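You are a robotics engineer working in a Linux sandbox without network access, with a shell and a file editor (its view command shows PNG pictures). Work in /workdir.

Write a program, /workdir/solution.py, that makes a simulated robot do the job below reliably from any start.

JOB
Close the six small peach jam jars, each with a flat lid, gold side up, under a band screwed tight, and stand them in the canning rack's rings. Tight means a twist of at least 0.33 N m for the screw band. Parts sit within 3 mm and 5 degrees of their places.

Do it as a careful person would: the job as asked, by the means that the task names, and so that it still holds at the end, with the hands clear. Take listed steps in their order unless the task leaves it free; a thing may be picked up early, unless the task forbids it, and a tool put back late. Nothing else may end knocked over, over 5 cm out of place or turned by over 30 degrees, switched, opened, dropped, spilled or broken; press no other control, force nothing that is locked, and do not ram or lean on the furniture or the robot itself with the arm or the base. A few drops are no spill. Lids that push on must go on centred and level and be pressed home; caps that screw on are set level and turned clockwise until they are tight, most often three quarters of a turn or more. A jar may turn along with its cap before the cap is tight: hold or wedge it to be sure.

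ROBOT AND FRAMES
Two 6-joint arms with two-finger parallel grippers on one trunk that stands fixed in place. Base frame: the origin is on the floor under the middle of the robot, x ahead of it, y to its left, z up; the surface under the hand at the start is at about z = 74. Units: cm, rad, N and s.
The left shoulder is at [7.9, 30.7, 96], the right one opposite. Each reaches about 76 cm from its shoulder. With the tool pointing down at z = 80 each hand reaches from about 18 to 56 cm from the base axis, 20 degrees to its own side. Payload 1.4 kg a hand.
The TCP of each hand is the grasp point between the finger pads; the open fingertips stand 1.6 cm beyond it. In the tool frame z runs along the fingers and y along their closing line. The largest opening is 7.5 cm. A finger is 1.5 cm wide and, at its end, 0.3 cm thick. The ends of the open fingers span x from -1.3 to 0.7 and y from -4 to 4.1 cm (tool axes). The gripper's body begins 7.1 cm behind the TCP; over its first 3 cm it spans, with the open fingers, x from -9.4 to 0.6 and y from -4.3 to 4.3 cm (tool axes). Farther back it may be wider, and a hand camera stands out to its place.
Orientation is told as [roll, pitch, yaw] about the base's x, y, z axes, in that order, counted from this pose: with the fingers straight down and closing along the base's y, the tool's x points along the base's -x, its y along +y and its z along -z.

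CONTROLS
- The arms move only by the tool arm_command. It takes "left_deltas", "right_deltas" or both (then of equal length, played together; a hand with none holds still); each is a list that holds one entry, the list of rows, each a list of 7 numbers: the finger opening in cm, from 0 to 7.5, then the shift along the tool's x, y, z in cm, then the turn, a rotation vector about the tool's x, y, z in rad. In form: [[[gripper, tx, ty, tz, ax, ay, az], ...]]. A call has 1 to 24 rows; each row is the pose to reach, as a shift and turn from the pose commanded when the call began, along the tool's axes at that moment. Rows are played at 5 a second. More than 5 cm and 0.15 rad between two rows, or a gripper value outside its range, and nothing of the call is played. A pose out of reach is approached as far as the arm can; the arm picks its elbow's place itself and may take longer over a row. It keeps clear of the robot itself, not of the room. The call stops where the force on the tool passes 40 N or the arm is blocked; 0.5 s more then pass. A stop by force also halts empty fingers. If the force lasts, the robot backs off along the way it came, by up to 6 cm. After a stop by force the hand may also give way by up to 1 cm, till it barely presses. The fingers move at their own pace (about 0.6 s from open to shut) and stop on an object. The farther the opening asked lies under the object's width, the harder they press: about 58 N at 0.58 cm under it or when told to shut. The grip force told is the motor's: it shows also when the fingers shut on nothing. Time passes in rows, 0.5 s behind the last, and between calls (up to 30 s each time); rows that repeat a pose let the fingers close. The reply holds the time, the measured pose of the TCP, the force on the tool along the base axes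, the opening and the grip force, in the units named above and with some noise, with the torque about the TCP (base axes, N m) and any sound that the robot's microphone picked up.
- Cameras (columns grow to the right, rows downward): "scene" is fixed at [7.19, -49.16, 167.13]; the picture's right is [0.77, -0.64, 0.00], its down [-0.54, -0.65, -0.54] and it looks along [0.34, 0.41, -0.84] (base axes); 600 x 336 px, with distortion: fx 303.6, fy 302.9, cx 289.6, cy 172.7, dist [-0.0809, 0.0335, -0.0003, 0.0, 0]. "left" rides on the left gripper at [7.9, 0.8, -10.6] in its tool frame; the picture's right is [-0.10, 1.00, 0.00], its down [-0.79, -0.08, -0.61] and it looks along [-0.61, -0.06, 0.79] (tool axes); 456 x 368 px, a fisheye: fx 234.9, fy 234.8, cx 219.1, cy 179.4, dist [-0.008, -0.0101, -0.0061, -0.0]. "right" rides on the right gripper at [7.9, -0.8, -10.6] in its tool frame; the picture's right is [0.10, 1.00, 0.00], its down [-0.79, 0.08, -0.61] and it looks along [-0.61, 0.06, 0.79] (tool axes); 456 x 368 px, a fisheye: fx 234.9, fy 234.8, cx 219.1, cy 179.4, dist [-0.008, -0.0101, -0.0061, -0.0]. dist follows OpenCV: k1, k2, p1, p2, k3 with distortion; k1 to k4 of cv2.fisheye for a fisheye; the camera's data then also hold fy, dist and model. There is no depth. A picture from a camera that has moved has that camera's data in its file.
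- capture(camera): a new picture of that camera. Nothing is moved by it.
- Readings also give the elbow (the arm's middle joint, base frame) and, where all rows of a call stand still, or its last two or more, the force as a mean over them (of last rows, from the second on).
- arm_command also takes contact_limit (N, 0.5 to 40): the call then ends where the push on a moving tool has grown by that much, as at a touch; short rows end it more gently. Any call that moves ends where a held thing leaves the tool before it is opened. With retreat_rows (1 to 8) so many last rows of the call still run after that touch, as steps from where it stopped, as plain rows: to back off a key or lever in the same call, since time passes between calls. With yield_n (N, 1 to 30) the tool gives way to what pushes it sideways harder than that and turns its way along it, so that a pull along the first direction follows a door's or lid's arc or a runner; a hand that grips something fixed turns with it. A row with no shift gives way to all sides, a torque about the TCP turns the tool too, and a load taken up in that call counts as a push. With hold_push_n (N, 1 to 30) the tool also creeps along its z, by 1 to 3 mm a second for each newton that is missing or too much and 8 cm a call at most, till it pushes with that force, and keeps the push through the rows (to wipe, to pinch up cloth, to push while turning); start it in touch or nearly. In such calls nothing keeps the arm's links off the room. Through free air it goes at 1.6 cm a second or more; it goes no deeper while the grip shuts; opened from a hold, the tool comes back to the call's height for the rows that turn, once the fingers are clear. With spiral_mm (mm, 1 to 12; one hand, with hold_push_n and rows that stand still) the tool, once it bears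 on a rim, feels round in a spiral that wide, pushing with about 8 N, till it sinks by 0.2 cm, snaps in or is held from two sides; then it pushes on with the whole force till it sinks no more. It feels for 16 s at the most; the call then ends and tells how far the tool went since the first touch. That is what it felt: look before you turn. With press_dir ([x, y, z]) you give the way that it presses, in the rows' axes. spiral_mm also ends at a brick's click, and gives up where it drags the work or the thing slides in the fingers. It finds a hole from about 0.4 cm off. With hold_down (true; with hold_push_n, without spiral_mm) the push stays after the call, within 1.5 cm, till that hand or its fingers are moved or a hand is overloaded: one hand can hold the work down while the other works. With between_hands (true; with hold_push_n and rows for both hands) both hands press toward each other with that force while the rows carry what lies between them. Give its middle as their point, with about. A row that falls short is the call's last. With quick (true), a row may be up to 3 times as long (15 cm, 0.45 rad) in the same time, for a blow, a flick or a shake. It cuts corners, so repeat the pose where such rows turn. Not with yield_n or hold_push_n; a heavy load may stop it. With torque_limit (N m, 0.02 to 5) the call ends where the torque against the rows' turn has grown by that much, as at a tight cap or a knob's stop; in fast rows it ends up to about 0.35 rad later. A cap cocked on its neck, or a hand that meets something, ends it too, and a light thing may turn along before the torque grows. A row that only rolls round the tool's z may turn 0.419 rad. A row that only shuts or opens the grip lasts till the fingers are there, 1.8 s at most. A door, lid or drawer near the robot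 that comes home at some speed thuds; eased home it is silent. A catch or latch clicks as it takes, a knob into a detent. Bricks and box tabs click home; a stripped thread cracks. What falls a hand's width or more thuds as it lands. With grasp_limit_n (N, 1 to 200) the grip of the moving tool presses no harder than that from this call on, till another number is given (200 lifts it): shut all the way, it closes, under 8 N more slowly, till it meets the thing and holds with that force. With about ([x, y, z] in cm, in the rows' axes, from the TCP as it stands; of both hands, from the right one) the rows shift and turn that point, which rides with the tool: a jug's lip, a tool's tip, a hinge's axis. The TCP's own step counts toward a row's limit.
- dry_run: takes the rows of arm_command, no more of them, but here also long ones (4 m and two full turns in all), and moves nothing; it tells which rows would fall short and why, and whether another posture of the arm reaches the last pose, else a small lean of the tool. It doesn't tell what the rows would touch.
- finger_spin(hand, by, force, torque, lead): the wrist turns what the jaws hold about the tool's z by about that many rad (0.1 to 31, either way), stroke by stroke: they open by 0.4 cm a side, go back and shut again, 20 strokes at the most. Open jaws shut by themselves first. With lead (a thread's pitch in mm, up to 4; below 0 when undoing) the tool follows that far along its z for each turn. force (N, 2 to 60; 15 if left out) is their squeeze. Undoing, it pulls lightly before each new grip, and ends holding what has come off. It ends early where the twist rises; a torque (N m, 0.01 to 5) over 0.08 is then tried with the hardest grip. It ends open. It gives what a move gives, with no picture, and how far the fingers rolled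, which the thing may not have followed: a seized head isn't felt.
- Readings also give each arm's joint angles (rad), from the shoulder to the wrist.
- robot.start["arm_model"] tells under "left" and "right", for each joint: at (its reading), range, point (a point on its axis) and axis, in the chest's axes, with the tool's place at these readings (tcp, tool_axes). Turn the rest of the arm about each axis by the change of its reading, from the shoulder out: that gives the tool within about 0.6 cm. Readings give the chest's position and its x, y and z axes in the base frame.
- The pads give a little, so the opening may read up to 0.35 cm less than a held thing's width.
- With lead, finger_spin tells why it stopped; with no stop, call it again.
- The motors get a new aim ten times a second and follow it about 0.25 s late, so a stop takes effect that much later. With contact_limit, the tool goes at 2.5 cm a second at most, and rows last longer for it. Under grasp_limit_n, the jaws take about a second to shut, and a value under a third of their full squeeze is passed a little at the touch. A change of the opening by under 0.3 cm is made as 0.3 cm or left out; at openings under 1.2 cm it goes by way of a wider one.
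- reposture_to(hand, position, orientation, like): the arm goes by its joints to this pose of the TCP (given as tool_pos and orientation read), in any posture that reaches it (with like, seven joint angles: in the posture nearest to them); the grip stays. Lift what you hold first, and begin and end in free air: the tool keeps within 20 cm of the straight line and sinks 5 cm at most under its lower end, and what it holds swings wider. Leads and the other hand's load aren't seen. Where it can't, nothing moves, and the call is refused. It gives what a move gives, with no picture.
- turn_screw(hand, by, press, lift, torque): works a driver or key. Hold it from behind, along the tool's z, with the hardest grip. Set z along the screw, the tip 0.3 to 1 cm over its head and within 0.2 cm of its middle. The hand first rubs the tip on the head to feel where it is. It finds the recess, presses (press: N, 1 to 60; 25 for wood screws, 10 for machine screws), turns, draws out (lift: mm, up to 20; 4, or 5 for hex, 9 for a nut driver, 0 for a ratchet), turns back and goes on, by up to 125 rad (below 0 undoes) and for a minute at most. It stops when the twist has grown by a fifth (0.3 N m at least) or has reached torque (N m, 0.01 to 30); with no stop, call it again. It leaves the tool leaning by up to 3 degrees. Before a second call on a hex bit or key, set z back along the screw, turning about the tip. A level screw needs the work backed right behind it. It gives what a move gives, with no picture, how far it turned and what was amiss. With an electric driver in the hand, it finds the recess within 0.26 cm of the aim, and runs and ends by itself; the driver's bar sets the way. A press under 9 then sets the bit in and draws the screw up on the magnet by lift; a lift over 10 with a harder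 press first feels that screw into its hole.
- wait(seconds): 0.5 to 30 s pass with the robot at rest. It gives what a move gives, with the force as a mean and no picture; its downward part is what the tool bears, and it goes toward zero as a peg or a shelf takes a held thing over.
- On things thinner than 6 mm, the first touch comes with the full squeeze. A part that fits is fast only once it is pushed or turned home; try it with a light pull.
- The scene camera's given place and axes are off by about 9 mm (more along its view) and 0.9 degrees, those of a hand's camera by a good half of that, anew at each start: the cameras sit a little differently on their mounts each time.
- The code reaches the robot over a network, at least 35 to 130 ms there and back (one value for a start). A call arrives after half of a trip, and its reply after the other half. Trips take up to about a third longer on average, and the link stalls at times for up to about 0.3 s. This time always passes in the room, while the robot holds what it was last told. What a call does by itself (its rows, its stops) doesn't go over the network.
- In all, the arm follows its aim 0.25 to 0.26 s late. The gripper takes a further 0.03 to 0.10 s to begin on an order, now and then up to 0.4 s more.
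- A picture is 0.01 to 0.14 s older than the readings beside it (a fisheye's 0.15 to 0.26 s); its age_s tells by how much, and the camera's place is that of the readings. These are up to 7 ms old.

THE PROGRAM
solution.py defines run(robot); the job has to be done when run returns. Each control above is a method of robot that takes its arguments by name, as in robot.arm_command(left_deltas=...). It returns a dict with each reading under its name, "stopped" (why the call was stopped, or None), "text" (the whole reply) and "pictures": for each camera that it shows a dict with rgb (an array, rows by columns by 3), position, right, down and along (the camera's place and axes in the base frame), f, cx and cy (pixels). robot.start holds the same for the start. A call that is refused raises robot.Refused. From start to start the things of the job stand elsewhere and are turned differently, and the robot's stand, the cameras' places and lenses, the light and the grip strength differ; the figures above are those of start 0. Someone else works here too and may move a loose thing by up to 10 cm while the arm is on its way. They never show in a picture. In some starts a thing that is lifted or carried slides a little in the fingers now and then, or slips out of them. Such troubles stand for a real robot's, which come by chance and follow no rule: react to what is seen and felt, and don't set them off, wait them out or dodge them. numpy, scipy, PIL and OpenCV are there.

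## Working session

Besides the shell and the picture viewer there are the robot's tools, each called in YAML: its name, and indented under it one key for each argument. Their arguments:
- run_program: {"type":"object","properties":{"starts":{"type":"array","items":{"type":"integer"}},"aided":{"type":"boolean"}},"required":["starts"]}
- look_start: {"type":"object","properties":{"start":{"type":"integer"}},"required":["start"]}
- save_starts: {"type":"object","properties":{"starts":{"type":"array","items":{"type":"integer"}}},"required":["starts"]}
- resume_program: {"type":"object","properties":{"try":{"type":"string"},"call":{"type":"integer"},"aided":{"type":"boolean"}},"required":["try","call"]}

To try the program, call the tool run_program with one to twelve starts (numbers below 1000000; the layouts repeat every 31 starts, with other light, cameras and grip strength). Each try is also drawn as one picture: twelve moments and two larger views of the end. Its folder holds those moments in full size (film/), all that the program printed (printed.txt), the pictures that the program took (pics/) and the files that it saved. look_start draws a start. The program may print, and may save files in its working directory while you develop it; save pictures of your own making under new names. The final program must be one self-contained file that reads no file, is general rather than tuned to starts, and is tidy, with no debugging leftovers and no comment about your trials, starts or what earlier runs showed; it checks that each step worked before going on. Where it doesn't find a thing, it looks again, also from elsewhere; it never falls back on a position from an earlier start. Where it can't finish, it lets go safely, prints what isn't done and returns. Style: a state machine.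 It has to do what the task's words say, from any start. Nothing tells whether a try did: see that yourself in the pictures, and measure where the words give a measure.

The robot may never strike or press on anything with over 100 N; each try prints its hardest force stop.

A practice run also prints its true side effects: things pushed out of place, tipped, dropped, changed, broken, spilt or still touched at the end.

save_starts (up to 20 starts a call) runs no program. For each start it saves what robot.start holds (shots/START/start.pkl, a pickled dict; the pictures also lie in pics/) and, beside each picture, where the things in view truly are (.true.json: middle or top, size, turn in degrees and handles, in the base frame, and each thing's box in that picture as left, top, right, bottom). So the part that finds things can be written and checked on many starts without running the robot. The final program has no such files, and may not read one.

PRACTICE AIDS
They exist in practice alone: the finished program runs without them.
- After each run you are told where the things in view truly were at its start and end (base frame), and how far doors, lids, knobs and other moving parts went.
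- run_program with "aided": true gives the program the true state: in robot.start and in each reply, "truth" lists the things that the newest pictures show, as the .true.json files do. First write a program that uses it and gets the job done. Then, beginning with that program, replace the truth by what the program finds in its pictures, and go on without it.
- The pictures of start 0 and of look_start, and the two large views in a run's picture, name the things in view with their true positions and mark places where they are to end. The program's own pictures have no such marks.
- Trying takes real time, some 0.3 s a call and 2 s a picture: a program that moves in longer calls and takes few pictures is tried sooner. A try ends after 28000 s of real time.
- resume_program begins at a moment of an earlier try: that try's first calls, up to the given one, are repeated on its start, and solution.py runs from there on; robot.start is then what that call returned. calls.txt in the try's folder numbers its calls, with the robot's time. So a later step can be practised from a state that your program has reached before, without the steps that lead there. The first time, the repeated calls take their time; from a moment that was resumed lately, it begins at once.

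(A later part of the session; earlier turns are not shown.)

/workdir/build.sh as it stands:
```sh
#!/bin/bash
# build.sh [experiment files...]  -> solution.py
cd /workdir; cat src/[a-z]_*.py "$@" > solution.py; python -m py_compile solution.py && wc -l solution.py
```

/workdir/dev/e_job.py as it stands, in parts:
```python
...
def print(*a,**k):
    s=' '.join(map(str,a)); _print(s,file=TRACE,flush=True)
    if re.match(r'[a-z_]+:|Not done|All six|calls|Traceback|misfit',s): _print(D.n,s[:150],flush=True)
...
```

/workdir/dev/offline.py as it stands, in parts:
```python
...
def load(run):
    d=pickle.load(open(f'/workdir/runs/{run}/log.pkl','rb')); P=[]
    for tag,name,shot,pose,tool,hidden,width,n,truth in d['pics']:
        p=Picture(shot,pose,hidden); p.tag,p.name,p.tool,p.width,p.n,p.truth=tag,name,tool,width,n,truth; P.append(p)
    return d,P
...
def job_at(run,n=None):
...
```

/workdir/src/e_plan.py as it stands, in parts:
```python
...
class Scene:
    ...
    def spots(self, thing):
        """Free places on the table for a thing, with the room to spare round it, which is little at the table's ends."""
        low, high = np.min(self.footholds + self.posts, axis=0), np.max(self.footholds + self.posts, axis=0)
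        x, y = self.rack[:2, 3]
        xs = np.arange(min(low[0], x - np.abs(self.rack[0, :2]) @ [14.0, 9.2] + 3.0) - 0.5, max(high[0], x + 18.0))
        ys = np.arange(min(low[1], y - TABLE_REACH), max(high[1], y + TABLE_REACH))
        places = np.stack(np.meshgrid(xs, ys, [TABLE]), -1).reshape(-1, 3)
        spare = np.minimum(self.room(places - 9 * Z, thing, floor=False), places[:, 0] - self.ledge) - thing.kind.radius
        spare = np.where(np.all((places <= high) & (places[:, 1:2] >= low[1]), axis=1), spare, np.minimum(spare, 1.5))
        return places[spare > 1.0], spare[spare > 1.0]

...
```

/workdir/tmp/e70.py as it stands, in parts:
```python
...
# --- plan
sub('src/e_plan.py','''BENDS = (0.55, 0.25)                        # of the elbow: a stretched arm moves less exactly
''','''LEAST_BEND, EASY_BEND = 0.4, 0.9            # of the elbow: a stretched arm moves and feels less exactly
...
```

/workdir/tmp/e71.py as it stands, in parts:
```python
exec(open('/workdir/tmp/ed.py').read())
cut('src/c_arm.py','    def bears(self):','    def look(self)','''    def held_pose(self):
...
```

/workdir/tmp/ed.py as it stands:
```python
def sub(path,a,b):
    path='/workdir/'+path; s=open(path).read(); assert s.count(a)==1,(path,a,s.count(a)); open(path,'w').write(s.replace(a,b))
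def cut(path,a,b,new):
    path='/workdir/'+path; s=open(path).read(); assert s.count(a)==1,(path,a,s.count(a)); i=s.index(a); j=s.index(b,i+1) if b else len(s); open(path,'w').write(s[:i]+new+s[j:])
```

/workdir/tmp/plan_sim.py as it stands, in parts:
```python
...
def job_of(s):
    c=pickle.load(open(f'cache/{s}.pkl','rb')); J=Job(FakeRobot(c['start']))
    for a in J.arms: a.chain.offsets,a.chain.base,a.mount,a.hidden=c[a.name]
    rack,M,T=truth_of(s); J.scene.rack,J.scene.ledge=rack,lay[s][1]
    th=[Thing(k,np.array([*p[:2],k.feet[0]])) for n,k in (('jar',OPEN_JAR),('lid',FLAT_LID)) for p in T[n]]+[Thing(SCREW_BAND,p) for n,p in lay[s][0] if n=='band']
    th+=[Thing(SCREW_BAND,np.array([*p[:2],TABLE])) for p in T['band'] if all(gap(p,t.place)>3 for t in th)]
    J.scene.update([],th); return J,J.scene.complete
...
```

```bash
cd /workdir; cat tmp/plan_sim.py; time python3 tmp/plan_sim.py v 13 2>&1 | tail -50
```

```text
exec(open('dev/offline.py').read())
lay=pickle.load(open('tmp/layouts.pkl','rb'))
def job_of(s):
    c=pickle.load(open(f'cache/{s}.pkl','rb')); J=Job(FakeRobot(c['start']))
    for a in J.arms: a.chain.offsets,a.chain.base,a.mount,a.hidden=c[a.name]
    rack,M,T=truth_of(s); J.scene.rack,J.scene.ledge=rack,lay[s][1]
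    th=[Thing(k,np.array([*p[:2],k.feet[0]])) for n,k in (('jar',OPEN_JAR),('lid',FLAT_LID)) for p in T[n]]+[Thing(SCREW_BAND,p) for n,p in lay[s][0] if n=='band']
    th+=[Thing(SCREW_BAND,np.array([*p[:2],TABLE])) for p in T['band'] if all(gap(p,t.place)>3 for t in th)]
    J.scene.update([],th); return J,J.scene.complete
def simulate(s,verbose=False):
    J,ok=job_of(s); sc=J.scene; out=[]; t0=time.time(); J.surveyed=True
    def mv(m): return f'{m.arm.name[0]}{np.arccos(m.hold.in_tool[2,2]*-1):.2f} {m.hold.thing.place[0]:.0f},{m.hold.thing.place[1]:.0f}/{m.pick:g}>{m.place[0]:.0f},{m.place[1]:.0f}/{m.drop:g}'
    for i in range(60):
        J.surveyed=True; st=J.decide(); n=st.__name__; m=J.move
        if n in('finish','give_up'): out.append(n.upper()); break
        if n=='shift': out.append(('\n  J ' if m.hold.thing.kind in JARS else 'Bshift ' if m.hold.thing.kind is SCREW_BAND else 'Lshift ')+mv(m)); m.hold.thing.place=m.place
        if n=='put_lid': out.append('L '+mv(m).split(' ')[0]+f'/{m.drop:g}'); sc.things.remove(m.hold.thing); J.jar.kind=LIDDED_JAR
        if n=='put_band':
            sc.things.remove(m.hold.thing); J.jar.kind=BANDED_JAR; out.append('B '+mv(m).split('>')[0]+f'/{m.drop:.1f}')
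        if n=='regrip_band':
            J.right.hold=Hold(J.jar,0.0)
            try: p,sw,stroke=plan_meeting(sc,J.right,J.left,J.jar); out.append(f'T{len(J.planner.work_stroke(J.jar))} {p[0]:.0f},{p[1]:.0f},{p[2]:.0f}/{len(stroke)}')
            except Setback as e: out.append('NOMEET')
            J.right.hold=None; J.jar.kind=CLOSED_JAR
        if n=='stand_in_rack': out.append('R '+mv(m).split(' ')[0]+f'/{m.pick:g}/{m.drop:g}'); J.jar.place=m.place; J.jar.off=np.zeros(3)
    print(s,ok,'%.0fs'%(time.time()-t0),' | '.join(out) if verbose or out[-1]!='FINISH' or 'NOMEET' in out else f'FINISH {len(out)}',flush=True)
    return J
if __name__=='__main__':
    for s in map(int,sys.argv[2:]): simulate(s,sys.argv[1]=='v')
13 False 24s 
  J l0.30 22,27/0>24,-4/0.8 | L r0.00/0 | B r0.00 28,-38/-0.5/0.7 | T14 34,-26,86/20 | R l0.30/0.5/0 | 
  J l1.20 48,31/0>28,-37/-0.25 | L r0.00/0 | Bshift r0.15 26,-18/0>56,-37/-1.8 | B r0.00 56,-37/-1.8/1.9 | T20 34,-26,86/20 | R r0.45/-0.5/0 | 
  J l1.20 46,47/-0.5>28,-37/-0.25 | L r0.00/0 | Bshift r0.45 56,-17/0>56,-37/0 | B r0.00 56,-37/-1.8/1.9 | T20 34,-26,86/20 | R r0.60/-0.8/0 | 
  J l0.30 57,42/0>24,-4/0.8 | L r0.00/0 | Bshift l0.15 31,38/0>28,28/0.25 | Bshift r0.60 28,28/0>56,-37/0 | B r0.00 56,-37/-1.8/0.7 | T14 34,-26,86/20 | R l0.30/0.5/0 | 
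  J l0.30 34,56/0>24,-4/0.8 | L r0.00/0 | Bshift l0.00 30,67/0>28,28/-0.8 | Bshift r0.60 28,28/0>56,-37/0 | B r0.00 56,-37/-1.8/0.7 | T14 34,-26,86/20 | R l0.30/0.5/0 | 
  J l0.60 54,61/0>24,-4/-1.8 | L r0.15/0 | GIVE_UP
real	0m24.365s
user	0m24.250s
sys	0m0.102s
```

```bash
cd /workdir && cat > tmp/q.py <<'EOF'
exec(open('tmp/plan_sim.py').read().split("if __name__")[0])
J,ok=job_of(13)
for t in J.scene.things: print(t.kind.name if hasattr(t.kind,'name') else t.kind, np.round(t.place,1))
print(J.scene.ledge, J.scene.rack[:3,3])
EOF
python3 tmp/q.py 2>&1 | cut -c1-150; grep -n "survey\|things" runs/048_start13/trace.txt | head -20; sed -n 1,30p runs/048_start13/trace.txt | cut -c1-600
```

```text
open jar [33.9 55.7 74. ]
open jar [21.8 27.2 74. ]
open jar [45.8 46.6 74. ]
open jar [54. 61. 74.]
open jar [47.6 30.6 74. ]
open jar [56.7 41.7 74. ]
lid [35.3 -7.6 75.8]
lid [ 35.2 -17.6  75.8]
lid [ 35.1 -27.6  75.8]
lid [45.3 -7.7 75.8]
lid [ 45.2 -17.7  75.8]
lid [ 45.1 -27.7  75.8]
band [ 55.5 -16.8  74. ]
band [31.4 38.2 74. ]
band [ 25.9 -18.   74. ]
band [ 28.  -37.6  74. ]
band [30.2 66.9 74. ]
18.49999999999998 [35.85 11.1  74.72]
0 CALIBRATE 
misfit [(9, 0.58), (9, 1.85)]
48 SURVEY 
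   {'open jar': 6, 'lid': 6, 'band': 6} ledge 18.6
76 SHIFT left open jar [47.51 30.73 74.  ] lean 0.75 0.0 > [ 27.06 -27.58  74.  ] -0.5
   78 locate JAR d[ 0.17 -0.07  0.02] s0.74/1.00 true-est [-0.07 -0.13 -0.02] t0
   80 last_loo JAR d[-0.16  0.09  0.12] s0.82/1.00 true-est [ 0.09 -0.22 -0.13] t0
   86 grasp  [47.52 30.76 74.13] F[-0.8 -1.4  1.8] M[ 0.11 -0.01  0.03] w6.6
   88 lift  [47.3  30.76 76.19] F[ 1.3 -0.7 -4. ] M[0.   0.05 0.  ] w6.6
   98 release [ 27.06 -27.82  74.53]  F[ 0.4 -0.3  4.2] M[ 0.    0.18 -0.06] w6.6
101 PUT_LID right lid [ 36.22 -28.91  74.  ] lean 0.00 0.0 > [ 27.06 -27.82  83.65] 0.0
   105 locate LID d[-0.24  1.07  0.06] s0.31/1.00 true-est [-0.93  0.23  1.74] t0
   107 locate LID d[-0.14  1.16  0.16] s0.62/1.00 true-est [-1.03  0.13  1.64] t0
   110 last_loo LID d[ 0.77 -0.35  0.02] s0.43/1.00 true-est [-1.8   0.48  1.62] t0
put_lid: the lid has moved
110 RECOVER 
114 SURVEY 
   {'open jar': 6, 'lid': 6, 'band': 6} ledge 18.6
173 PUT_LID right lid [ 35.45 -17.88  75.8 ] lean 0.00 0.0 > [ 27.27 -27.94  83.65] 0.0
   175 locate LID d[ 0.14  0.22 -0.13] s0.83/1.00 true-est [-0.4   0.05  0.13] t0
   177 last_loo LID d[ 0.12  0.04 -0.26] s0.84/1.00 true-est [-0.52  0.    0.39] t0
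   181 grasp  [ 35.72 -17.66  75.41] F[-0.6 -0.8  0.1] M[ 0.01 -0.02  0.01] w6.54
   182 lift  [ 35.5  -17.75  77.43] F[0.1 0.1 0.3] M[ 0.   -0.05  0.01] w6.54
   183 check_ho LID d[ 0.   -0.   -0.03] s0.72/0.95 true-est [-0.51  0.04  0.36] t0
   185 locate JAR d[ 0.16 -0.02  0.05] s0.62/1.00 true-est [-0.47  0.35 -0.05] t0
   185 check_ho LID d[-0.05 -0.04  0.16] s0.83/0.93 true-est [-0.57  0.22  0.09] t1
   190 hover_over  [ 27.46 -27.94  84.68] F[-0.1 -0.2 -0.7] M[ 0.03 -0.02  0.  ] w6.54
   191 jam [-0.03  0.15  0.  ] true-est [-0.44  0.21 -0.05] t0
   194 release [ 27.43 -27.95  84.06]  F[-0.6  0.2  0.1] M[ 0.02  0.06 -0.01] w6.54
   196 lay_lid   F[-1.  -0.1  0.3] M[ 0.05 -0.03 -0.01] w7.5
```

```bash
cd /workdir && grep -n "band" runs/048_start13/trace.txt | grep -v "open jar'" | cut -c1-200 | head -30; cat dev/offline.py | head -80
```

```text
32:198 PUT_BAND right band [ 27.69 -37.65  74.  ] lean 0.00 -0.8 > [ 27.56 -27.89  83.35] 1.9
43:   222 turn_band  [ 27.4  -27.73  73.76] F[ 0.3  0.4 -0.2] M[-0.09 -0.04 -0.01] w7.09
49:   247 twist_band True [ 33.27 -26.12  85.47] F[-2.2  0.4 -4. ] M[ 0.13 -0.07  0.1 ] w7.09
94:404 SHIFT right band [ 25.76 -17.98  74.  ] lean 0.15 0.0 > [ 56.06 -37.58  74.  ] -1.8
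101:428 PUT_BAND right band [ 56.12 -37.54  74.  ] lean 0.00 1.8 > [ 26.41 -38.62  83.38] 1.9
112:   454 turn_band  [ 26.08 -37.43  73.78] F[ 0.1  0.5 -0.7] M[-0.04 -0.03 -0.02] w7.09
118:   477 twist_band True [ 33.34 -26.31  85.26] F[ 0.3  0.9 -3.5] M[ 0.08 -0.1   0.09] w7.07
165:674 SHIFT right band [ 55.27 -17.13  74.  ] lean 0.45 0.0 > [ 56.06 -37.58  74.  ] 0.0
172:704 PUT_BAND right band [ 56.14 -37.5   74.  ] lean 0.00 1.8 > [ 26.7  -37.42  83.39] 1.9
183:   728 turn_band  [ 27.37 -36.91  73.73] F[-0.9 -0.9  2.9] M[-0.16  0.    0.  ] w7.16
189:   750 twist_band True [ 33.68 -26.    85.49] F[ 0.1  0.2 -2.3] M[0.07 0.05 0.06] w7.18
223:852 SHIFT left band [31.43 38.1  74.  ] lean 0.15 0.0 > [25.06 -2.58 74.  ] 0.25
230:876 PUT_BAND right band [25.06 -2.66 74.  ] lean 0.15 -1.1 > [ 25.64 -34.61  83.45] 0.0
247:   920 turn_band  [ 25.33 -33.93  73.94] F[ 0.3  0.  -0.2] M[-0.01 -0.03  0.01] w7.09
253:   944 twist_band True [ 33.3  -26.61  85.23] F[-0.1  0.8 -2.6] M[ 0.07 -0.03  0.11] w7.09
299:1108 PUT_BAND left band [30.53 66.66 74.  ] lean 0.90 0.5 > [ 25.38 -34.42  83.3 ] -0.25
308:put_band: the jar with a lid is not where it was
313:1169 PUT_BAND left band [30.6  67.17 74.  ] lean 0.90 0.5 > [ 25.05 -34.11  83.3 ] -0.25
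323:   1199 TOUCH seat_band [-0.92 -0.04 -0.18] F[-1.2  3.9  6.1] M[ 0.2   0.07 -0.02] w7.06
325:put_band: stopped in row 4 (left hand): the arm was blocked; the commanded pose is now the measured one
330:1242 PUT_BAND left band [30.78 67.5  74.  ] lean 0.90 0.5 > [ 25.13 -34.05  83.3 ] -0.25
339:put_band: the jar with a lid is not where it was
344:1302 PUT_BAND left band [30.85 67.9  74.  ] lean 0.90 0.25 > [ 25.06 -34.02  83.3 ] -0.25
353:put_band: the left arm cannot press there
358:1381 PUT_BAND left band [30.91 68.24 74.  ] lean 0.75 0.0 > [ 25.49 -31.31  83.3 ] -0.25
368:   1410 TOUCH seat_band [-1.09  0.04 -0.79] F[ 0.1 -0.3  5.9] M[-0.01  0.16  0.  ] w7.16
370:put_band: stopped in row 3 (left hand): the arm was blocked; the commanded pose is now the measured one
import pickle,sys,glob,json,time
for f in sorted(glob.glob('/workdir/src/[a-y]_*.py')): exec(compile(open(f).read(),f,'exec'))
sys.path.insert(0,'/workdir/tmp'); from mont import mont
np.set_printoptions(linewidth=200,suppress=True,precision=2)
class FakeRobot:
    Refused=KeyError
    def __init__(s,start): s.start=start
    def capture(s,camera): return {'pictures':{camera:s.next}}
def old_log(s,n=99):
    log=pickle.load(open(f'/workdir/runs/004_start{s}/log.pkl','rb')); link=Link(FakeRobot(log[0][1])); arms={h:Arm(link,h) for h in ("left","right")}; out={}; racks={}
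    for h,a in arms.items():
        E=[e for e in log if e[0]=='pic' and e[1]==h and e[2]=='rack']
        def look(e): link.reply.update(e[4]); link.robot.next=e[3]; return a.look()
        for e in E[:n]: p=look(e); a.note_rack(p)
        racks[h]=a.calibrate(p); out[h]=[look(e) for e in E]
    return log[0][1]['truth'],arms,out,racks
def draw(p,shape,pose,im,s):
    pts,_=contour(p,shape,pose)
    for u in p.project(apply(pose,pts)): cv2.circle(im,tuple(np.round((u+.5)*s-.5).astype(int).tolist()),1,(255,0,0),-1)

def load(run):
    d=pickle.load(open(f'/workdir/runs/{run}/log.pkl','rb')); P=[]
    for tag,name,shot,pose,tool,hidden,width,n,truth in d['pics']:
        p=Picture(shot,pose,hidden); p.tag,p.name,p.tool,p.width,p.n,p.truth=tag,name,tool,width,n,truth; P.append(p)
    return d,P
def crop(p,point,size=70,s=4,im=None):
    u=p.project(point); im=cv2.resize(p.rgb[...,::-1],None,fx=s,fy=s,interpolation=cv2.INTER_CUBIC) if im is None else im
    return cv2.getRectSubPix(im,(2*size*s,2*size*s),((u+.5)*s).tolist())
def truth_of(s):
    c=pickle.load(open(f'/workdir/cache/{s}.pkl','rb')); rack=c['rack']; T=c['start']['truth']
    t=[t for t in T if 'rack' in t['name']][0]; yaw=np.radians(t['yaw']); a=rotvec(rack[:3,:3])[2]; yw=a+((yaw-a+np.pi/2)%np.pi-np.pi/2)
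    M=rack@inverse(frame(rot([0,0,yw]),[*t['centre'][:2],PLATE]))
    return rack,M,{k:[apply(M,[*t['centre'][:2],t['foot_top_z'][0]]) for t in T if n in t['name']] for k,n in (('jar','jam jar'),('lid','lid'),('band','band'))}
def loadrun(run):
    d=pickle.load(open(f'/workdir/runs/{run}/log.pkl','rb')); d['run']=run; return d
def pic(d,n):
    "picture of call n of a Job run"
    _,name,who,pose,tool,width,truth=[p for p in d['pics'] if p[0]==n][0]
    k=sorted((x for x in glob.glob(f"/workdir/runs/{d['run']}/pics/*_*.json") if 'true' not in x),key=lambda x:int(x.split('/')[-1].split('_')[0])); f=k[[p[0] for p in d['pics']].index(n)-len(d['pics'])]
    shot=json.load(open(f)); shot['rgb']=cv2.imread(f[:-4]+'png')[...,::-1].copy()
    p=Picture(shot,d['hidden'][name]); p.pose=pose; p.tool,p.who,p.name,p.truth,p.n=tool,who,name,truth,n; return p
def show(p,items=(),s=2,box=None):
    im=cv2.resize(p.rgb[...,::-1],None,fx=s,fy=s,interpolation=cv2.INTER_CUBIC)
    for shape,pose in items: draw(p,shape,pose if np.ndim(pose)==2 else upright(np.array(pose,float)),im,s)
    return im if box is None else im[box[1]*s:box[3]*s,box[0]*s:box[2]*s]
def truepos(d,p,key,near):
    L=[apply(d['M'],[*t['centre'][:2],t['foot_top_z'][0]]) for t in p.truth if key in t['name']]; return min(L,key=lambda c:gap(c,near))
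def arms_of(run):
    d=loadrun(run); c=pickle.load(open(f"/workdir/cache/{run.split('start')[1]}.pkl",'rb')); link=Link(FakeRobot(c['start'])); A={h:Arm(link,h) for h in('left','right')}
    for h,a in A.items(): a.chain.offsets,a.chain.base,a.mount,a.hidden=c[h]
    return d,c,link,A
def job_at(run,n=None):
    "the Job as it was at checkpoint n"
    import io
    d=loadrun(run); c=pickle.load(open(f"/workdir/cache/{run.split('start')[1]}.pkl",'rb')); J=Job(FakeRobot(c['start']))
    n=max(k for k in d['chk'] if n is None or k<=n); G=globals()
    class U(pickle.Unpickler):
        def persistent_load(s,p): return KINDS[p[1]] if p[0]=='k' else J.arms[p[1]] if p[0]=='a' else G[p[1]]
    J.state,b=d['chk'][n]; J.n=n
    J.scene,J.jar,J.move,J.involved,J.surveyed,J.setbacks,A=U(io.BytesIO(b)).load(); J.scene.__dict__.setdefault('lost',[]); J.planner=Planner(J.scene,*J.arms); J.calibrated=True
    for a,x in zip(J.arms,A): a.hold,a.opening,a.load,a.aim,a.chain.offsets,a.chain.base,a.mount=x; a.hidden=d['hidden'][a.name]
    def goto(k):
        e=[e for e in d['log'] if e[0]<=k]
        if e: J.left.link.reply.update(e[-1][3])
    J.goto=goto; goto(n); J.d=d
    return J
```

```bash
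cd /workdir && cat > tmp/q.py <<'EOF'
exec(open('tmp/plan_sim.py').read().split("if __name__")[0])
J=job_at('048_start13',76)
for t in J.scene.things: print(t.kind.name, np.round(t.place,1))
print(J.scene.ledge, J.scene.rack[:3,3])
EOF
python3 tmp/q.py 2>&1 | cut -c1-150
```

```text
open jar [33.5 56.  74. ]
open jar [45.6 46.7 74. ]
open jar [47.5 30.7 74. ]
open jar [56.5 41.9 74. ]
open jar [53.7 61.4 74. ]
open jar [21.7 27.2 74. ]
lid [35.5 -7.8 75.8]
lid [ 35.4 -17.9  75.8]
lid [45.6 -7.9 75.8]
lid [ 45.5 -17.8  75.8]
lid [ 45.5 -28.   75.8]
lid [ 36.2 -28.9  74. ]
band [31.4 38.1 74. ]
band [21.6 49.8 74. ]
band [30.5 66.7 74. ]
band [ 25.8 -18.   74. ]
band [ 55.2 -17.1  74. ]
band [ 27.6 -37.6  74. ]
18.599999999999977 [35.86 11.08 74.72]
```

```bash
cd /workdir && python3 - <<'EOF'
import pickle, numpy as np
lay=pickle.load(open('tmp/layouts.pkl','rb'))
print(lay[13][0])
L=list(lay[13][0])+[('band',np.array([21.8,49.6,74.0]))]
lay[13]=(L,*lay[13][1:])
pickle.dump(lay,open('tmp/layouts.pkl','wb'))
EOF
time python3 tmp/plan_sim.py v 13 2>&1 | tail -12; (timeout 500 python3 tmp/fake.py 13 0 1 2 3 5 & timeout 500 python3 tmp/fake.py 6 8 10 12 14 19; wait)
```

```text
[('band', array([ 55.53578175, -16.8379263 ,  74.        ])), ('open jar', array([56.43441548, 42.25353866, 74.        ])), ('lid', array([35.74182168, -7.60416359, 75.8       ])), ('open jar', array([47.60564119, 30.85670139, 74.        ])), ('band', array([31.43406947, 38.16704997, 74.        ])), ('band', array([ 25.9163345 , -17.99352614,  74.        ])), ('lid', array([ 35.72511118, -17.62355643,  75.8       ])), ('lid', array([ 45.71226255, -17.73095647,  75.8       ])), ('open jar', array([46.10360847, 47.28154257, 74.        ])), ('lid', array([45.84548711, -7.70614735, 75.8       ])), ('lid',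 array([ 35.72817955, -27.71976182,  75.8       ])), ('open jar', array([53.49842515, 61.70478633, 74.        ])), ('open jar', array([33.20509143, 56.11630654, 74.        ])), ('lid', array([ 45.6466949 , -27.79404864,  75.8       ])), ('open jar', array([21.97004267, 27.26915505, 74.        ])), ('band', array([ 28.04346653, -37.57140302,  74.        ])), ('band', array([30.19444537, 66.88368374, 74.        ]))]
13 True 34s 
  J l0.30 22,27/0>24,-4/0.8 | L r0.00/0 | B r0.00 28,-38/-0.5/0.7 | T14 34,-26,86/20 | R l0.30/0.5/0 | 
  J l1.20 48,31/0>28,-37/-0.25 | L r0.00/0 | Bshift r0.15 26,-18/0>56,-37/-1.8 | B r0.00 56,-37/-1.8/1.9 | T20 34,-26,86/20 | R r0.45/-0.5/0 | 
  J l1.20 46,47/-0.5>28,-37/-0.25 | L r0.00/0 | Bshift r0.45 56,-17/0>56,-37/0 | B r0.00 56,-37/-1.8/1.9 | T20 34,-26,86/20 | R r0.60/-0.8/0 | 
  J l0.30 57,42/0>24,-4/0.8 | L r0.00/0 | Bshift l0.15 31,38/0>28,28/0.25 | Bshift r0.60 28,28/0>56,-37/0 | B r0.00 56,-37/-1.8/0.7 | T14 34,-26,86/20 | R l0.30/0.5/0 | 
  J l0.30 34,56/0>24,-4/0.8 | L r0.00/0 | Bshift l0.30 22,50/-0.5>28,28/0.25 | Bshift r0.60 28,28/0>56,-37/0 | B r0.00 56,-37/-1.8/0.7 | T14 34,-26,86/20 | R l0.30/0.5/0 | 
  J l0.60 54,61/0>24,-4/-1.8 | L r0.15/0 | Bshift l0.15 30,67/-1.1>25,-12/0.5 | Bshift r0.30 25,-12/-1.1>56,-37/-1.8 | B r0.00 56,-37/-1.8/0.7 | T14 34,-26,86/20 | R l0.30/0.5/0 | FINISH
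All six jars are closed tight and stand in the rack.
6 calls 961 8s
All six jars are closed tight and stand in the rack.
8 calls 941 8s
All six jars are closed tight and stand in the rack.
10 calls 940 11s
All six jars are closed tight and stand in the rack.
12 calls 910 6s
All six jars are closed tight and stand in the rack.
14 calls 1058 20s
All six jars are closed tight and stand in the rack.
19 calls 931 10s
All six jars are closed tight and stand in the rack.
13 calls 1011 40s
All six jars are closed tight and stand in the rack.
0 calls 912 6s
All six jars are closed tight and stand in the rack.
1 calls 936 6s
All six jars are closed tight and stand in the rack.
2 calls 964 7s
All six jars are closed tight and stand in the rack.
3 calls 942 6s
All six jars are closed tight and stand in the rack.
5 calls 932 6s
real	0m34.539s
user	0m34.652s
sys	0m0.040s
```

```bash
cd /workdir && cat src/g_skills.py
```

```text
# ---------------------------------------------------------------- handling the things

TWIST = 0.56            # N m as the wrists read it, which leaves a margin for their friction
VICE_LEAN, VICE_TIP = np.pi / 2, 1.3     # of the level hand that holds a jar by its body
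JAWS_MIDDLE = 0.06      # the fingers meet this far along the tool's y
SHORTFALL = 0.15        # a carried jar's foot hangs this much nearer to the arm


def locate(scene, arm, thing, axes=(), distance=20.0):
    """Measure a thing's place from close by, from several sides if need be; returns the picture that told."""
    cameras = []
    for view in scene.viewpoints(arm, thing, distance, axes):
        camera = apply(view, arm.mount[:3, 3])
        if any(np.linalg.norm(camera - other) < 7.0 for other in cameras) or not try_to_go(scene, arm, view):
            continue
        picture = arm.look()
        fit = fit_shape(picture, thing.kind.shape, upright(scene.standing(thing.place)), reach=12.0, height=0.15)
        painted = paint_share(picture, thing.kind, fit.place) or 0.0
        if fit.support > 0.6 and fit.seen > 0.6 and painted > 0.4 and gap(fit.place, thing.place) < 1.5:
            thing.place = fit.place
            return picture
        cameras.append(camera)
        if len(cameras) == 3:
            break
    raise Setback(f"the {thing.kind.name} is not where it was")


def last_look(picture, thing):
    """Make sure from just above that the thing is still in its place; returns that place as it now appears."""
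    fit = fit_shape(picture, thing.kind.shape, upright(thing.place), reach=12.0, height=0.2)
    if fit.support > 0.55 and gap(fit.place, thing.place) < 0.9:
        return fit.place
    place = find_jam(picture, thing.place) if thing.kind in JARS else fit.place if fit.support > 0.4 else None
    if place is None or gap(place, thing.place) > 0.8:
        raise Setback(f"the {thing.kind.name} has moved")
    return place


def check_hold(arm, picture):
    """Measure how a held lid or band sits in the fingers, in which it may have slid or tipped."""
    hold, shape = arm.hold, arm.hold.thing.kind.shape
    expected = picture.tool @ hold.in_tool
    fit = fit_shape(picture, shape, expected, reach=10.0, height=0.12)
    if fit.support < 0.6:
        starts = (raised(turned(expected, rot(tip * picture.tool[:3, 1])), slide)
                  for slide, tip in product((0.0, -0.3, -0.6), (0.0, -0.1, 0.1, -0.2, 0.2)))
        slid = max((fit_shape(picture, shape, start, 12.0, 0.2, 0.05) for start in starts), key=lambda fit: fit.support)
        fit = slid if slid.support > fit.support + 0.12 else fit
    if fit.support < 0.4:
        raise Setback(f"the {hold.thing.kind.name} does not sit well in the fingers")
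    hold.in_tool = inverse(picture.tool) @ fit.pose


def check_width(arm, kind):
    if abs(arm.width - (2 * kind.radius - 0.2)) > 0.4:
        raise Setback(f"the {arm.name} hand does not hold the {kind.name}")


def reach_round(arm, goal, lead, depth):
    """Lower the open hand in front of a thing and draw it back round it; tells whether the way was free."""
    brink = raised(shifted(goal, lead), depth + 0.4)
    arm.move(brink, 0.6)
    arm.settle(brink, [0.4, 0.08, 0.3])
    free = arm.descend(raised(brink, -1.0) if lead.any() else goal, 1.4)
    if free:
        arm.settle(goal, [0.2, 0.15, 0.12], tries=5)
    return not arm.touches or arm.pose[2, 3] < goal[2, 3] + 0.25


def grasp(scene, arm, hold, swing):
    """Come down on a thing and grip it where it stands."""
    thing, kind = hold.thing, hold.thing.kind
    locate(scene, arm, thing, axes=[hold.pose(arm, thing.place, swing)[:3, :3]])
    lead = scene.lead(arm, hold, swing)
    hover = shifted(hold.pose(arm, thing.place, swing), lead + kind.hover * Z)
    go(scene, arm, hover)
    for _ in range(3):
        arm.settle(hover, [0.3, 0.15, 0.3])
        thing.place = last_look(arm.look(), thing)
        if reach_round(arm, hold.pose(arm, thing.place, swing), lead, kind.height - kind.tip):
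            break
        arm.relax()
        arm.rise(hover[2, 3] - arm.pose[2, 3])
    else:
        raise Setback(f"the {arm.name} hand has met something")
    arm.grip(0.0, kind.squeeze)
    check_width(arm, kind)
    hold.in_tool[:3, 3] = apply(inverse(arm.pose), thing.place)
    hold.in_tool[1, 3] = JAWS_MIDDLE
    hold.origin = thing.place, swing
    arm.hold = hold


def lift(scene, arm):
    hold = arm.hold
    arm.move(scene.lifted(arm, hold, *hold.origin), load=hold.thing.kind.weight)
    check_width(arm, hold.thing.kind)
    if not arm.unburdened:
        return
    if hold.thing.kind is not BANDED_JAR:
        raise Setback("the jar has slid down in the fingers")
    jar, (place, swing) = hold.thing, hold.origin
    jar.kind, hold.thing = LIDDED_JAR, Thing(SCREW_BAND, place + THREAD_START * Z)
    hold.in_tool, hold.origin = hold.in_tool @ upright(THREAD_START * Z), (hold.thing.place, swing)
    scene.things.append(hold.thing)
    arm.load = 0.0
    raise Setback("the band has not taken the jar's thread")


def take(scene, arm, hold, swing):
    """Grip a thing and lift it; a jar at arm's length is lifted only as it is carried off."""
    grasp(scene, arm, hold, swing)
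    if arm.can_halt(arm.pose, hold):
        lift(scene, arm)
    if hold.thing.kind not in JARS:
        check_hold(arm, arm.look())


def let_go(arm, height):
    arm.grip(OPEN)
    arm.hold, arm.load = None, 0.0
    arm.rise(height)


def lower(arm, place, swing, within):
    """Stand the held thing this near its place, let that bear the weight only then, and withdraw."""
    hold, kind = arm.hold, arm.hold.thing.kind
    goal = hold.pose(arm, place, swing)
    for attempt in range(4):
        if attempt:
            arm.move(raised(goal, 0.9), load=kind.weight)
        if arm.descend(raised(goal, 0.6), 1.0):
            arm.settle(raised(goal, 0.6), [within, 0.7 * within, 0.25])
            arm.descend(goal, 0.35)
        early = arm.pose[2, 3] - goal[2, 3]
        if early > hold.slid + 1.2:
            hold.slid = early
            arm.rise(1.5)
            raise Setback(f"something is in the way of the {kind.name}, or it has slid in the fingers")
        arm.play([raised(arm.pose, -0.1)] * 6, load=0.0)
        if gap(arm.held_pose[:3, 3], place) < within or early > 0.7:
            break
    hold.thing.place, hold.thing.off = np.r_[arm.held_pose[:2, 3], place[2]], None
    arm.relax()
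    let_go(arm, kind.hover)


def set_down(scene, arm, place, swing):
    hold = arm.hold
    go(scene, arm, scene.lifted(arm, hold, place, swing))
    check_width(arm, hold.thing.kind)
    if scene.ring_at(place) is None:
        return lower(arm, place, swing, 0.5)
    picture = arm.look()
    if is_astray(scene.rack, rack_holes(picture)):
        raise Setback("the rack has moved")
    shift = rack_shift(picture, scene.rack, place)
    place = place + SHORTFALL * np.cross(arm.pose[:3, 1], Z) + (0.0 if shift is None else shift)
    arm.settle(raised(hold.pose(arm, place, swing), scene.lift(place) - 0.6), [0.12, 0.12, 0.3])
    lower(arm, place, swing, 0.1)


def nudge(scene, arm, hold, swing, shift):
    """Move a thing a little way where it stands."""
    grasp(scene, arm, hold, swing)
    place = hold.thing.place + shift
    arm.move(raised(hold.pose(arm, place, swing), 0.6), speed=0.3, load=hold.thing.kind.weight)
    lower(arm, place, swing, 0.1)


def measure_in_ring(scene, arm, jar):
    """How far a jar stands off its ring's middle, measured against the holes round it."""
    picture = locate(scene, arm, jar, distance=25.0)
    ring = scene.ring_at(jar.place)
    if ring is None:
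        raise Setback("the jar does not stand in a ring")
    place = fit_shape(picture, jar.kind.shape, upright(scene.standing(jar.place)), height=0.01).place
    shift = rack_shift(picture, scene.rack, ring)
    return (place - ring - (0.0 if shift is None else shift)) * [1, 1, 0]


def hover_over(scene, arm, jar, offset, swing):
    """Bring the held lid or band exactly over a jar, with its foot at this offset from the jar's."""
    hold = arm.hold
    check_hold(arm, locate(scene, arm, jar, axes=[hold.pose(arm, jar.place, swing)[:3, :3]]))
    goal = hold.pose(arm, jar.place + offset, swing)
    go(scene, arm, raised(goal, 1.0))
    arm.settle(goal, [0.08, 0.05, 0.15], tries=6)


def press_down(arm):
    """Press with the held thing where it is; returns the height that its foot comes to."""
    arm.play([arm.pose] * 3, push=np.array([0.5, 1.0, 1.0]) * PRESS)
    return arm.held_pose[2, 3]


def lay_lid(scene, arm, jar, swing):
    """Lay the held lid on the jar, without the fingertips bearing on its rim."""
    hold = arm.hold
    hover_over(scene, arm, jar, (LID_SEAT + 1.0) * Z, swing)
    seen = find_jam(arm.look(), jar.place)
    if seen is not None and gap(seen, jar.place) > 0.7:
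        raise Setback("the jar has moved")
    goal = hold.pose(arm, jar.place + (LID_SEAT + 0.3) * Z, swing)
    arm.descend(goal, 0.4)
    arm.settle(goal, [0.1, 0.1, 0.12], tries=3)
    hold.thing.place = jar.place + LID_SEAT * Z
    jar.kind = LIDDED_JAR
    let_go(arm, 3.0)


def centre_lid(scene, arm, lid, jar):
    """A lid settles in the middle of the rim; one that has stayed on its edge is moved there.

    The fingers take it across the way it is off, where it stands out over the jar's neck on both sides."""
    for _ in range(4):
        locate(scene, arm, lid)
        shift, hold = (jar.place - lid.place) * [1, 1, 0], Hold(lid, 0.0)
        along = np.arctan2(shift[1], shift[0]) - arm.chain.heading_to(lid.place)
        swings = scene.swings(arm, hold, lid.place)
        if np.linalg.norm(shift) < 0.25 or not swings:
            break
        nudge(scene, arm, hold, min(swings, key=lambda swing: abs(np.sin(swing - along)) + 0.05 * abs(swing)), shift)
    jar.place[:2] = lid.place[:2]


def seat_band(scene, arm, jar, swing):
    """Set the held band level over the lid, down on the jar's thread; if it stays on the lid, the wrist feels where."""
    hold, aside = arm.hold, np.zeros(3)
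    for _ in range(4):
        hover_over(scene, arm, jar, aside + (LIDDED_JAR.height + 0.4) * Z, swing)
        arm.descend(hold.pose(arm, jar.place + aside + THREAD_START * Z, swing), 0.4)
        high = press_down(arm) - jar.place[2] - THREAD_START
        if -0.6 < high < 0.35:
            return
        if high > 0:
            toward = np.cross(Z, arm.reading("wrist_torque"))
            aside += 0.14 * toward / max(np.linalg.norm(toward), 0.2)
        arm.relax()
        arm.rise(2.5)
    raise Setback("the band does not go over the lid")


def along_thread(arm, start, swings):
    """The poses that turn the held band through these swings, about its own axis and down its thread."""
    return raised(arm.hold.pose(arm, start, swings), (swings - swings[0]) * THREAD_PITCH / (2 * np.pi))


def turn_band(arm, stroke):
    """Turn the held band on to the thread of the standing jar, which is pressed on the table meanwhile."""
    swings = np.linspace(stroke[0], stroke[-1], int((stroke[0] - stroke[-1]) / 0.12) + 2)
    poses = along_thread(arm, arm.held_pose[:3, 3], swings)
    arm.play([*poses[1:], poses[-1]], push=PRESS, twist=0.05)
    arm.relax()


def vice_poses(arm, jar, place, swing):
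    """The poses by which a level hand comes to a jar in the air: its entry, its halt and its grip."""
    grip = Hold(jar, VICE_LEAN, VICE_TIP).pose(arm, place, swing)
    back = -grip[..., :3, 2]
    entry = shifted(Hold(jar, VICE_LEAN - 0.25, VICE_TIP).pose(arm, place, swing), 15.0 * back + 2.0 * Z)
    return np.stack([entry, shifted(grip, 5.5 * back), grip], axis=-3)


def plan_meeting(scene, turner, holder, jar):
    """Where one hand can hold the jar by its band in the air and the other by its body."""
    places = np.array(list(product(range(22, 49, 2), range(-46, -6, 2), TABLE + np.array([12, 14, 16.5]))))
    swings = np.array([0.0, 0.15, -0.15, 0.3, -0.3])
    costs = (gap(places, jar.place) / 4 + np.abs(holder.chain.distance_to(places) - 62) + 2 * places[:, 2]
             + np.abs(turner.chain.distance_to(places) - 28) + 3 * np.maximum(scene.front - places[:, 0], 0))
    for place in places[np.argsort(costs)]:
        good = scene.allows(holder, vice_poses(holder, jar, place, swings), jar, margin=1.0)
        stroke = scene.stroke(turner, turner.hold, place, jar) if good.any() else []
        if len(stroke) >= 16:
            return place, swings[good][0], stroke
    raise Setback("the hands find no place to meet")


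def grip_jar_body(holder, jar, place, swing):
    """Close the level hand, from its halt, round the jar that the other hand holds out."""
    holder.settle(vice_poses(holder, jar, place, swing)[1], [0.25, 0.12, 0.3])
    place = find_jam(holder.look(), place)
    if place is None:
        raise Setback("the jar does not hang from its band")
    _, halt, grip = vice_poses(holder, jar, place, swing)
    holder.settle(halt, [0.25, 0.08, 0.3])
    for share in (0.35, 0.7, 1.0):
        holder.move(between(halt, grip, share), 0.8)
        if holder.touches:
            raise Setback(f"the {holder.name} hand has met something")
    holder.settle(grip, [0.2, 0.15, 0.2])
    holder.grip(0.0)
    check_width(holder, OPEN_JAR)


def twist_band(turner, holder, stroke):
    """Turn the band on the held jar till it is tight or the stroke ends; tells whether it is tight."""
    poses = along_thread(turner, turner.held_pose[:3, 3], np.arange(stroke[0], stroke[-1] - 0.05, -0.03))
    if not turner.play(poses[2:-6:2], torque_limit=0.25):
        return False
    tight = False
    for pose in poses[np.argmin(np.linalg.norm(poses[:, :3, :3] - turner.pose[:3, :3], axis=(1, 2))) + 1:]:
        turner.play([pose] * 3, push=0.0)
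        tight = (turner.reading("wrist_torque")[2] - holder.reading("wrist_torque")[2]) / 2 > TWIST
        if tight:
            break
    turner.relax()
    return tight


def tighten(scene, turner, holder):
    """Screw the band tight in the air: one hand turns it while the other holds the jar."""
    jar = turner.hold.thing
    place, swing, stroke = plan_meeting(scene, turner, holder, jar)
    entry, halt, _ = vice_poses(holder, jar, place, swing)
    start = turner.hold.pose(turner, place, stroke[0])
    for _ in range(4):
        go(scene, turner, start)
        turner.settle(start, 0.15)
        if is_home(holder):
            with scene.keeping_out(place, 11.0, TABLE + 60):
                go(scene, holder, entry)
        holder.move(halt, speed=2.0)
        try:
            grip_jar_body(holder, jar, place, swing)
            if twist_band(turner, holder, stroke):
                jar.kind = CLOSED_JAR
        finally:
            holder.grip(OPEN)
            holder.move(halt)
            holder.move(entry, speed=2.0)
        if jar.kind is CLOSED_JAR:
            break
    with scene.keeping_out(place, 11.0, TABLE + 60):
        go_home(scene, holder)
    if jar.kind is not CLOSED_JAR:
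        raise Setback("the band does not get tight")


def rising_poses(jar, turn, lean, drag):
    """The tool's poses that take a fallen jar by its top and swing it up over the edge of its foot."""
    axis, height = jar.fallen[:3, 2], jar.kind.height - 0.8
    heading, angles = np.arctan2(axis[1], axis[0]), np.linspace(np.arcsin(axis[2]), np.pi / 2, 24)
    arc = (height + 3.3j) * np.exp(1j * angles) + drag * np.minimum(np.linspace(0, 2, 24), 1)
    way = np.outer((arc - arc[0]).real, about("z", heading)[:, 0]) + np.outer((arc - arc[0]).imag, Z)
    R = tool_axes(heading + turn, lean)
    return frame(R, apply(jar.fallen, height * Z) + way - R @ HOLD)


def stand_up(scene, arm, jar, grip):
    """Stand a fallen jar on its foot. The grip is light, so that the jar can pivot between the pads."""
    def look_from(view):
        go(scene, arm, view)
        arm.settle(view, [0.3, 0.15, 0.3])
        merit, pose = fit_fallen(arm.look(), jar, jar.fallen)
        if merit < 0.4:
            raise Setback("the fallen jar is not where it was")
        lay_down(jar, pose)
        return rising_poses(jar, *grip)

    poses = look_from(next(scene.viewpoints(arm, jar, 22.0, rising_poses(jar, *grip)[:1, :3, :3]), None))
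    poses = look_from(raised(poses[0], 6.5))
    if not reach_round(arm, poses[0], np.zeros(3), 4.6):
        raise Setback(f"the {arm.name} hand has met something")
    arm.grip(0.0, 8)
    for part, load in zip(np.split(poses, 6), np.linspace(jar.kind.weight / 2, 0.0, 6)):
        if arm.width < 5.5:
            raise Setback(f"the {arm.name} hand does not hold the fallen jar")
        arm.play([*part, part[-1]], load=load)
    jar.fallen, jar.place = None, np.r_[apply(arm.pose, HOLD)[:2], TABLE]
    let_go(arm, 4.0)


def put_back(scene, arm, skip=0):
    """Set the held thing down where it was taken, or else on a free spot near there."""
    hold, (origin, _) = arm.hold, arm.hold.origin
    if hold.thing.kind not in JARS:
        hold.in_tool = Hold(hold.thing, hold.lean).in_tool      # the table levels it if it has tipped
    places, spare = scene.spots(hold.thing)
    own = [] if hold.slid or (hold.thing.kind is SCREW_BAND and origin[2] > BOARD) else [origin]
    ways = np.abs(gap(places, arm.held_pose[:3, 3]) - 9.0) if hold.slid else gap(places, origin)
    for place in [*own, *best_apart(places, ways - 2 * np.minimum(spare, 4.0), 40)][skip:]:
        for swing in scene.swings(arm, hold, place)[:3]:
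            goal = scene.lifted(arm, hold, place, swing)
            if arm.can_halt(goal, hold) and scene.route(arm, arm.pose, goal, hold) is not None:
                return set_down(scene, arm, place, swing)
    raise Setback(f"there is no place for the {hold.thing.kind.name}")
```

```bash
cd /workdir && python3 - <<'EOF'
exec(open('tmp/ed.py').read())
sub('src/e_plan.py','"""Free places on the table for a thing, with the room to spare round it, which is little at the table\'s ends."""','"""Free places on the table for a thing, with the room to spare round it: little at the table\'s ends."""')
EOF
./build.sh; awk 'length>120{print FILENAME": "FNR}' solution.py; cat dev/e_job.py | cut -c1-260 | head -90
```

```text
2333 solution.py
import pickle,os,io,re,sys,json,traceback
np.set_printoptions(linewidth=200,suppress=True,precision=2)
CFG=json.load(open('/workdir/dev/cfg.json'))
KEY=re.search(r'start(\d+)',os.getcwd()).group(1)
LOG=[];PICS=[];CHK={}
_print=print; TRACE=open('trace.txt','w')
def print(*a,**k):
    s=' '.join(map(str,a)); _print(s,file=TRACE,flush=True)
    if re.match(r'[a-z_]+:|Not done|All six|calls|Traceback|misfit',s): _print(D.n,s[:150],flush=True)
class Enough(Exception): pass
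class D: n=0; M=None; job=None
_call=Link.call
def _c(s,control,**kw):
    if D.n>=CFG.get('max_calls',2500): raise Enough
    D.n+=1; r=_call(s,control,**kw)
    if control!='capture': LOG.append((D.n,control,{k:v for k,v in kw.items()},{k:v for k,v in r.items() if k not in('pictures','truth')}))
    if r.get('stopped'): print(f'  [{D.n}] stopped:',r['stopped'])
    if r.get('sound'): print(f'  [{D.n}] sound:',r['sound'])
    return r
Link.call=_c
_look=Arm.look
def _l(a):
    p=_look(a); f=sys._getframe(1); PICS.append((D.n,a.name,f.f_code.co_name,p.pose,p.tool,a.width,a.link.reply.get('truth'))); return p
Arm.look=_l
def TR(place,key=''):
    L=[t for t in D.job.left.link.reply.get('truth') or [] if key in t['name'] and 'rack' not in t['name']]
    if not L or D.M is None: return ''
    t=min(L,key=lambda t:gap(apply(D.M,t['centre']),place)); c=apply(D.M,[*t['centre'][:2],t['foot_top_z'][0]])
    return f"true-est {c-place} t{t['tilt']}" if gap(c,place)<12 else ''
_fit=fit_shape
def fit_shape(picture,shape,start,reach=6.0,height=0.1,tilt=1e-4):
    f=_fit(picture,shape,start,reach,height,tilt); who=sys._getframe(1).f_code.co_name
    if who not in('sight_things','<genexpr>') and sys._getframe(2).f_code.co_name not in('<listcomp>','find_fallen'):
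        name=[k for k,v in globals().items() if v is shape][0]
        print(f'   {D.n} {who[:8]} {name} d{f.place-start[:3,3]} s{f.support:.2f}/{f.seen:.2f}'+(f' tilt {np.arccos(min(f.pose[2,2],1)):.3f}' if np.max(tilt)>1e-3 else ''),TR(f.place,{'LID':'lid','BAND':'band'}.get(name,'jam jar')))
    return f
_jam=find_jam
def find_jam(p,place):
    r=_jam(p,place); print(f'   {D.n} jam',None if r is None else f"{r-place} {TR(r,'jam jar')}"); return r
_rs=rack_shift
def rack_shift(p,rack,near):
    r=_rs(p,rack,near); print(f'   {D.n} rack_shift',r); return r
_mr=measure_in_ring
def measure_in_ring(scene,arm,jar):
    r=_mr(scene,arm,jar); print(f'   {D.n} OFF',r,TR(scene.ring_at(jar.place),'jam jar')); return r
def FF(a): r=a.link.reply; return f"F{np.array(r[a.name+'_contact_force'])} M{np.array(r[a.name+'_wrist_torque'])} w{a.width}"
def traced(name,note):
    g=globals(); fn=g[name]
    def w(*a,**k):
        r=fn(*a,**k); arm=[x for x in a if isinstance(x,Arm)][0]; print(f'   {D.n} {name}',note(arm,r),FF(arm)); return r
    g[name]=w
_let=let_go
def let_go(arm,height):
    if arm.hold is not None:
        if CFG.get('extra'): arm.look()
        p=arm.held_pose[:3,3]; ring=D.job.scene.ring_at(p); print(f'   {D.n} release {p}','' if ring is None else f'ring{p-ring}',FF(arm))
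    _let(arm,height)
_lift=lift
def lift(scene,arm):
    _lift(scene,arm)
    if CFG.get('extra') and arm.hold.thing.kind in JARS: arm.look()
_desc=Arm.descend
def descend(arm,goal,step):
    r=_desc(arm,goal,step)
    if not r: print(f'   {D.n} TOUCH',sys._getframe(1).f_code.co_name,(inverse(goal)@arm.pose)[:3,3],FF(arm))
    return r
Arm.descend=descend
for n in ('grasp','lift','lay_lid','press_down','turn_band','twist_band','hover_over'): traced(n,lambda a,r:f"{'' if r is None else r} {a.held_pose[:3,3] if a.hold else ''}")
traced('grip_jar_body',lambda a,r:'')
class P(pickle.Pickler):
    def persistent_id(s,o): return ('k',KINDS.index(o)) if isinstance(o,Kind) else ('a',("left","right").index(o.name)) if isinstance(o,Arm) else ('c',o.__name__) if isinstance(o,type) and o.__name__ in('Scene','Thing','Hold','Move') else None
    def reducer_override(s,o): return (object.__new__,(type(o),),o.__dict__) if isinstance(o,(Scene,Thing,Hold,Move)) else NotImplemented
class U(pickle.Unpickler):
    def persistent_load(s,p): return KINDS[p[1]] if p[0]=='k' else D.job.arms[p[1]] if p[0]=='a' else globals()[p[1]]
def run(robot):
    path=f'/workdir/cache/{KEY}.pkl'; c=pickle.load(open(path,'rb')) if os.path.exists(path) and (CFG.get('cache') or CFG.get('resume')) else None
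    now=dict(robot.start); now.pop('pictures',None)
    class R:
        Refused=robot.Refused; start=c['start'] if c else robot.start
        def __getattr__(s,k): return getattr(robot,k)
    J=D.job=Job(R()); J.left.link.reply.update(now); start=R.start
    def frames(rack):
        if 'truth' in start:
            t=[t for t in start['truth'] if 'rack' in t['name']][0]; yaw=np.radians(t['yaw']); a=rotvec(rack[:3,:3])[2]; yw=a+((yaw-a+np.pi/2)%np.pi-np.pi/2)
            D.M=rack@inverse(frame(rot([0,0,yw]),[*t['centre'][:2],PLATE]))
    cal=globals()['calibrate_arms']
    def calibrated(scene,arms):
        if c:
            for a in arms: a.chain.offsets,a.chain.base,a.mount,a.hidden=c[a.name]
            rack=c['rack']
```

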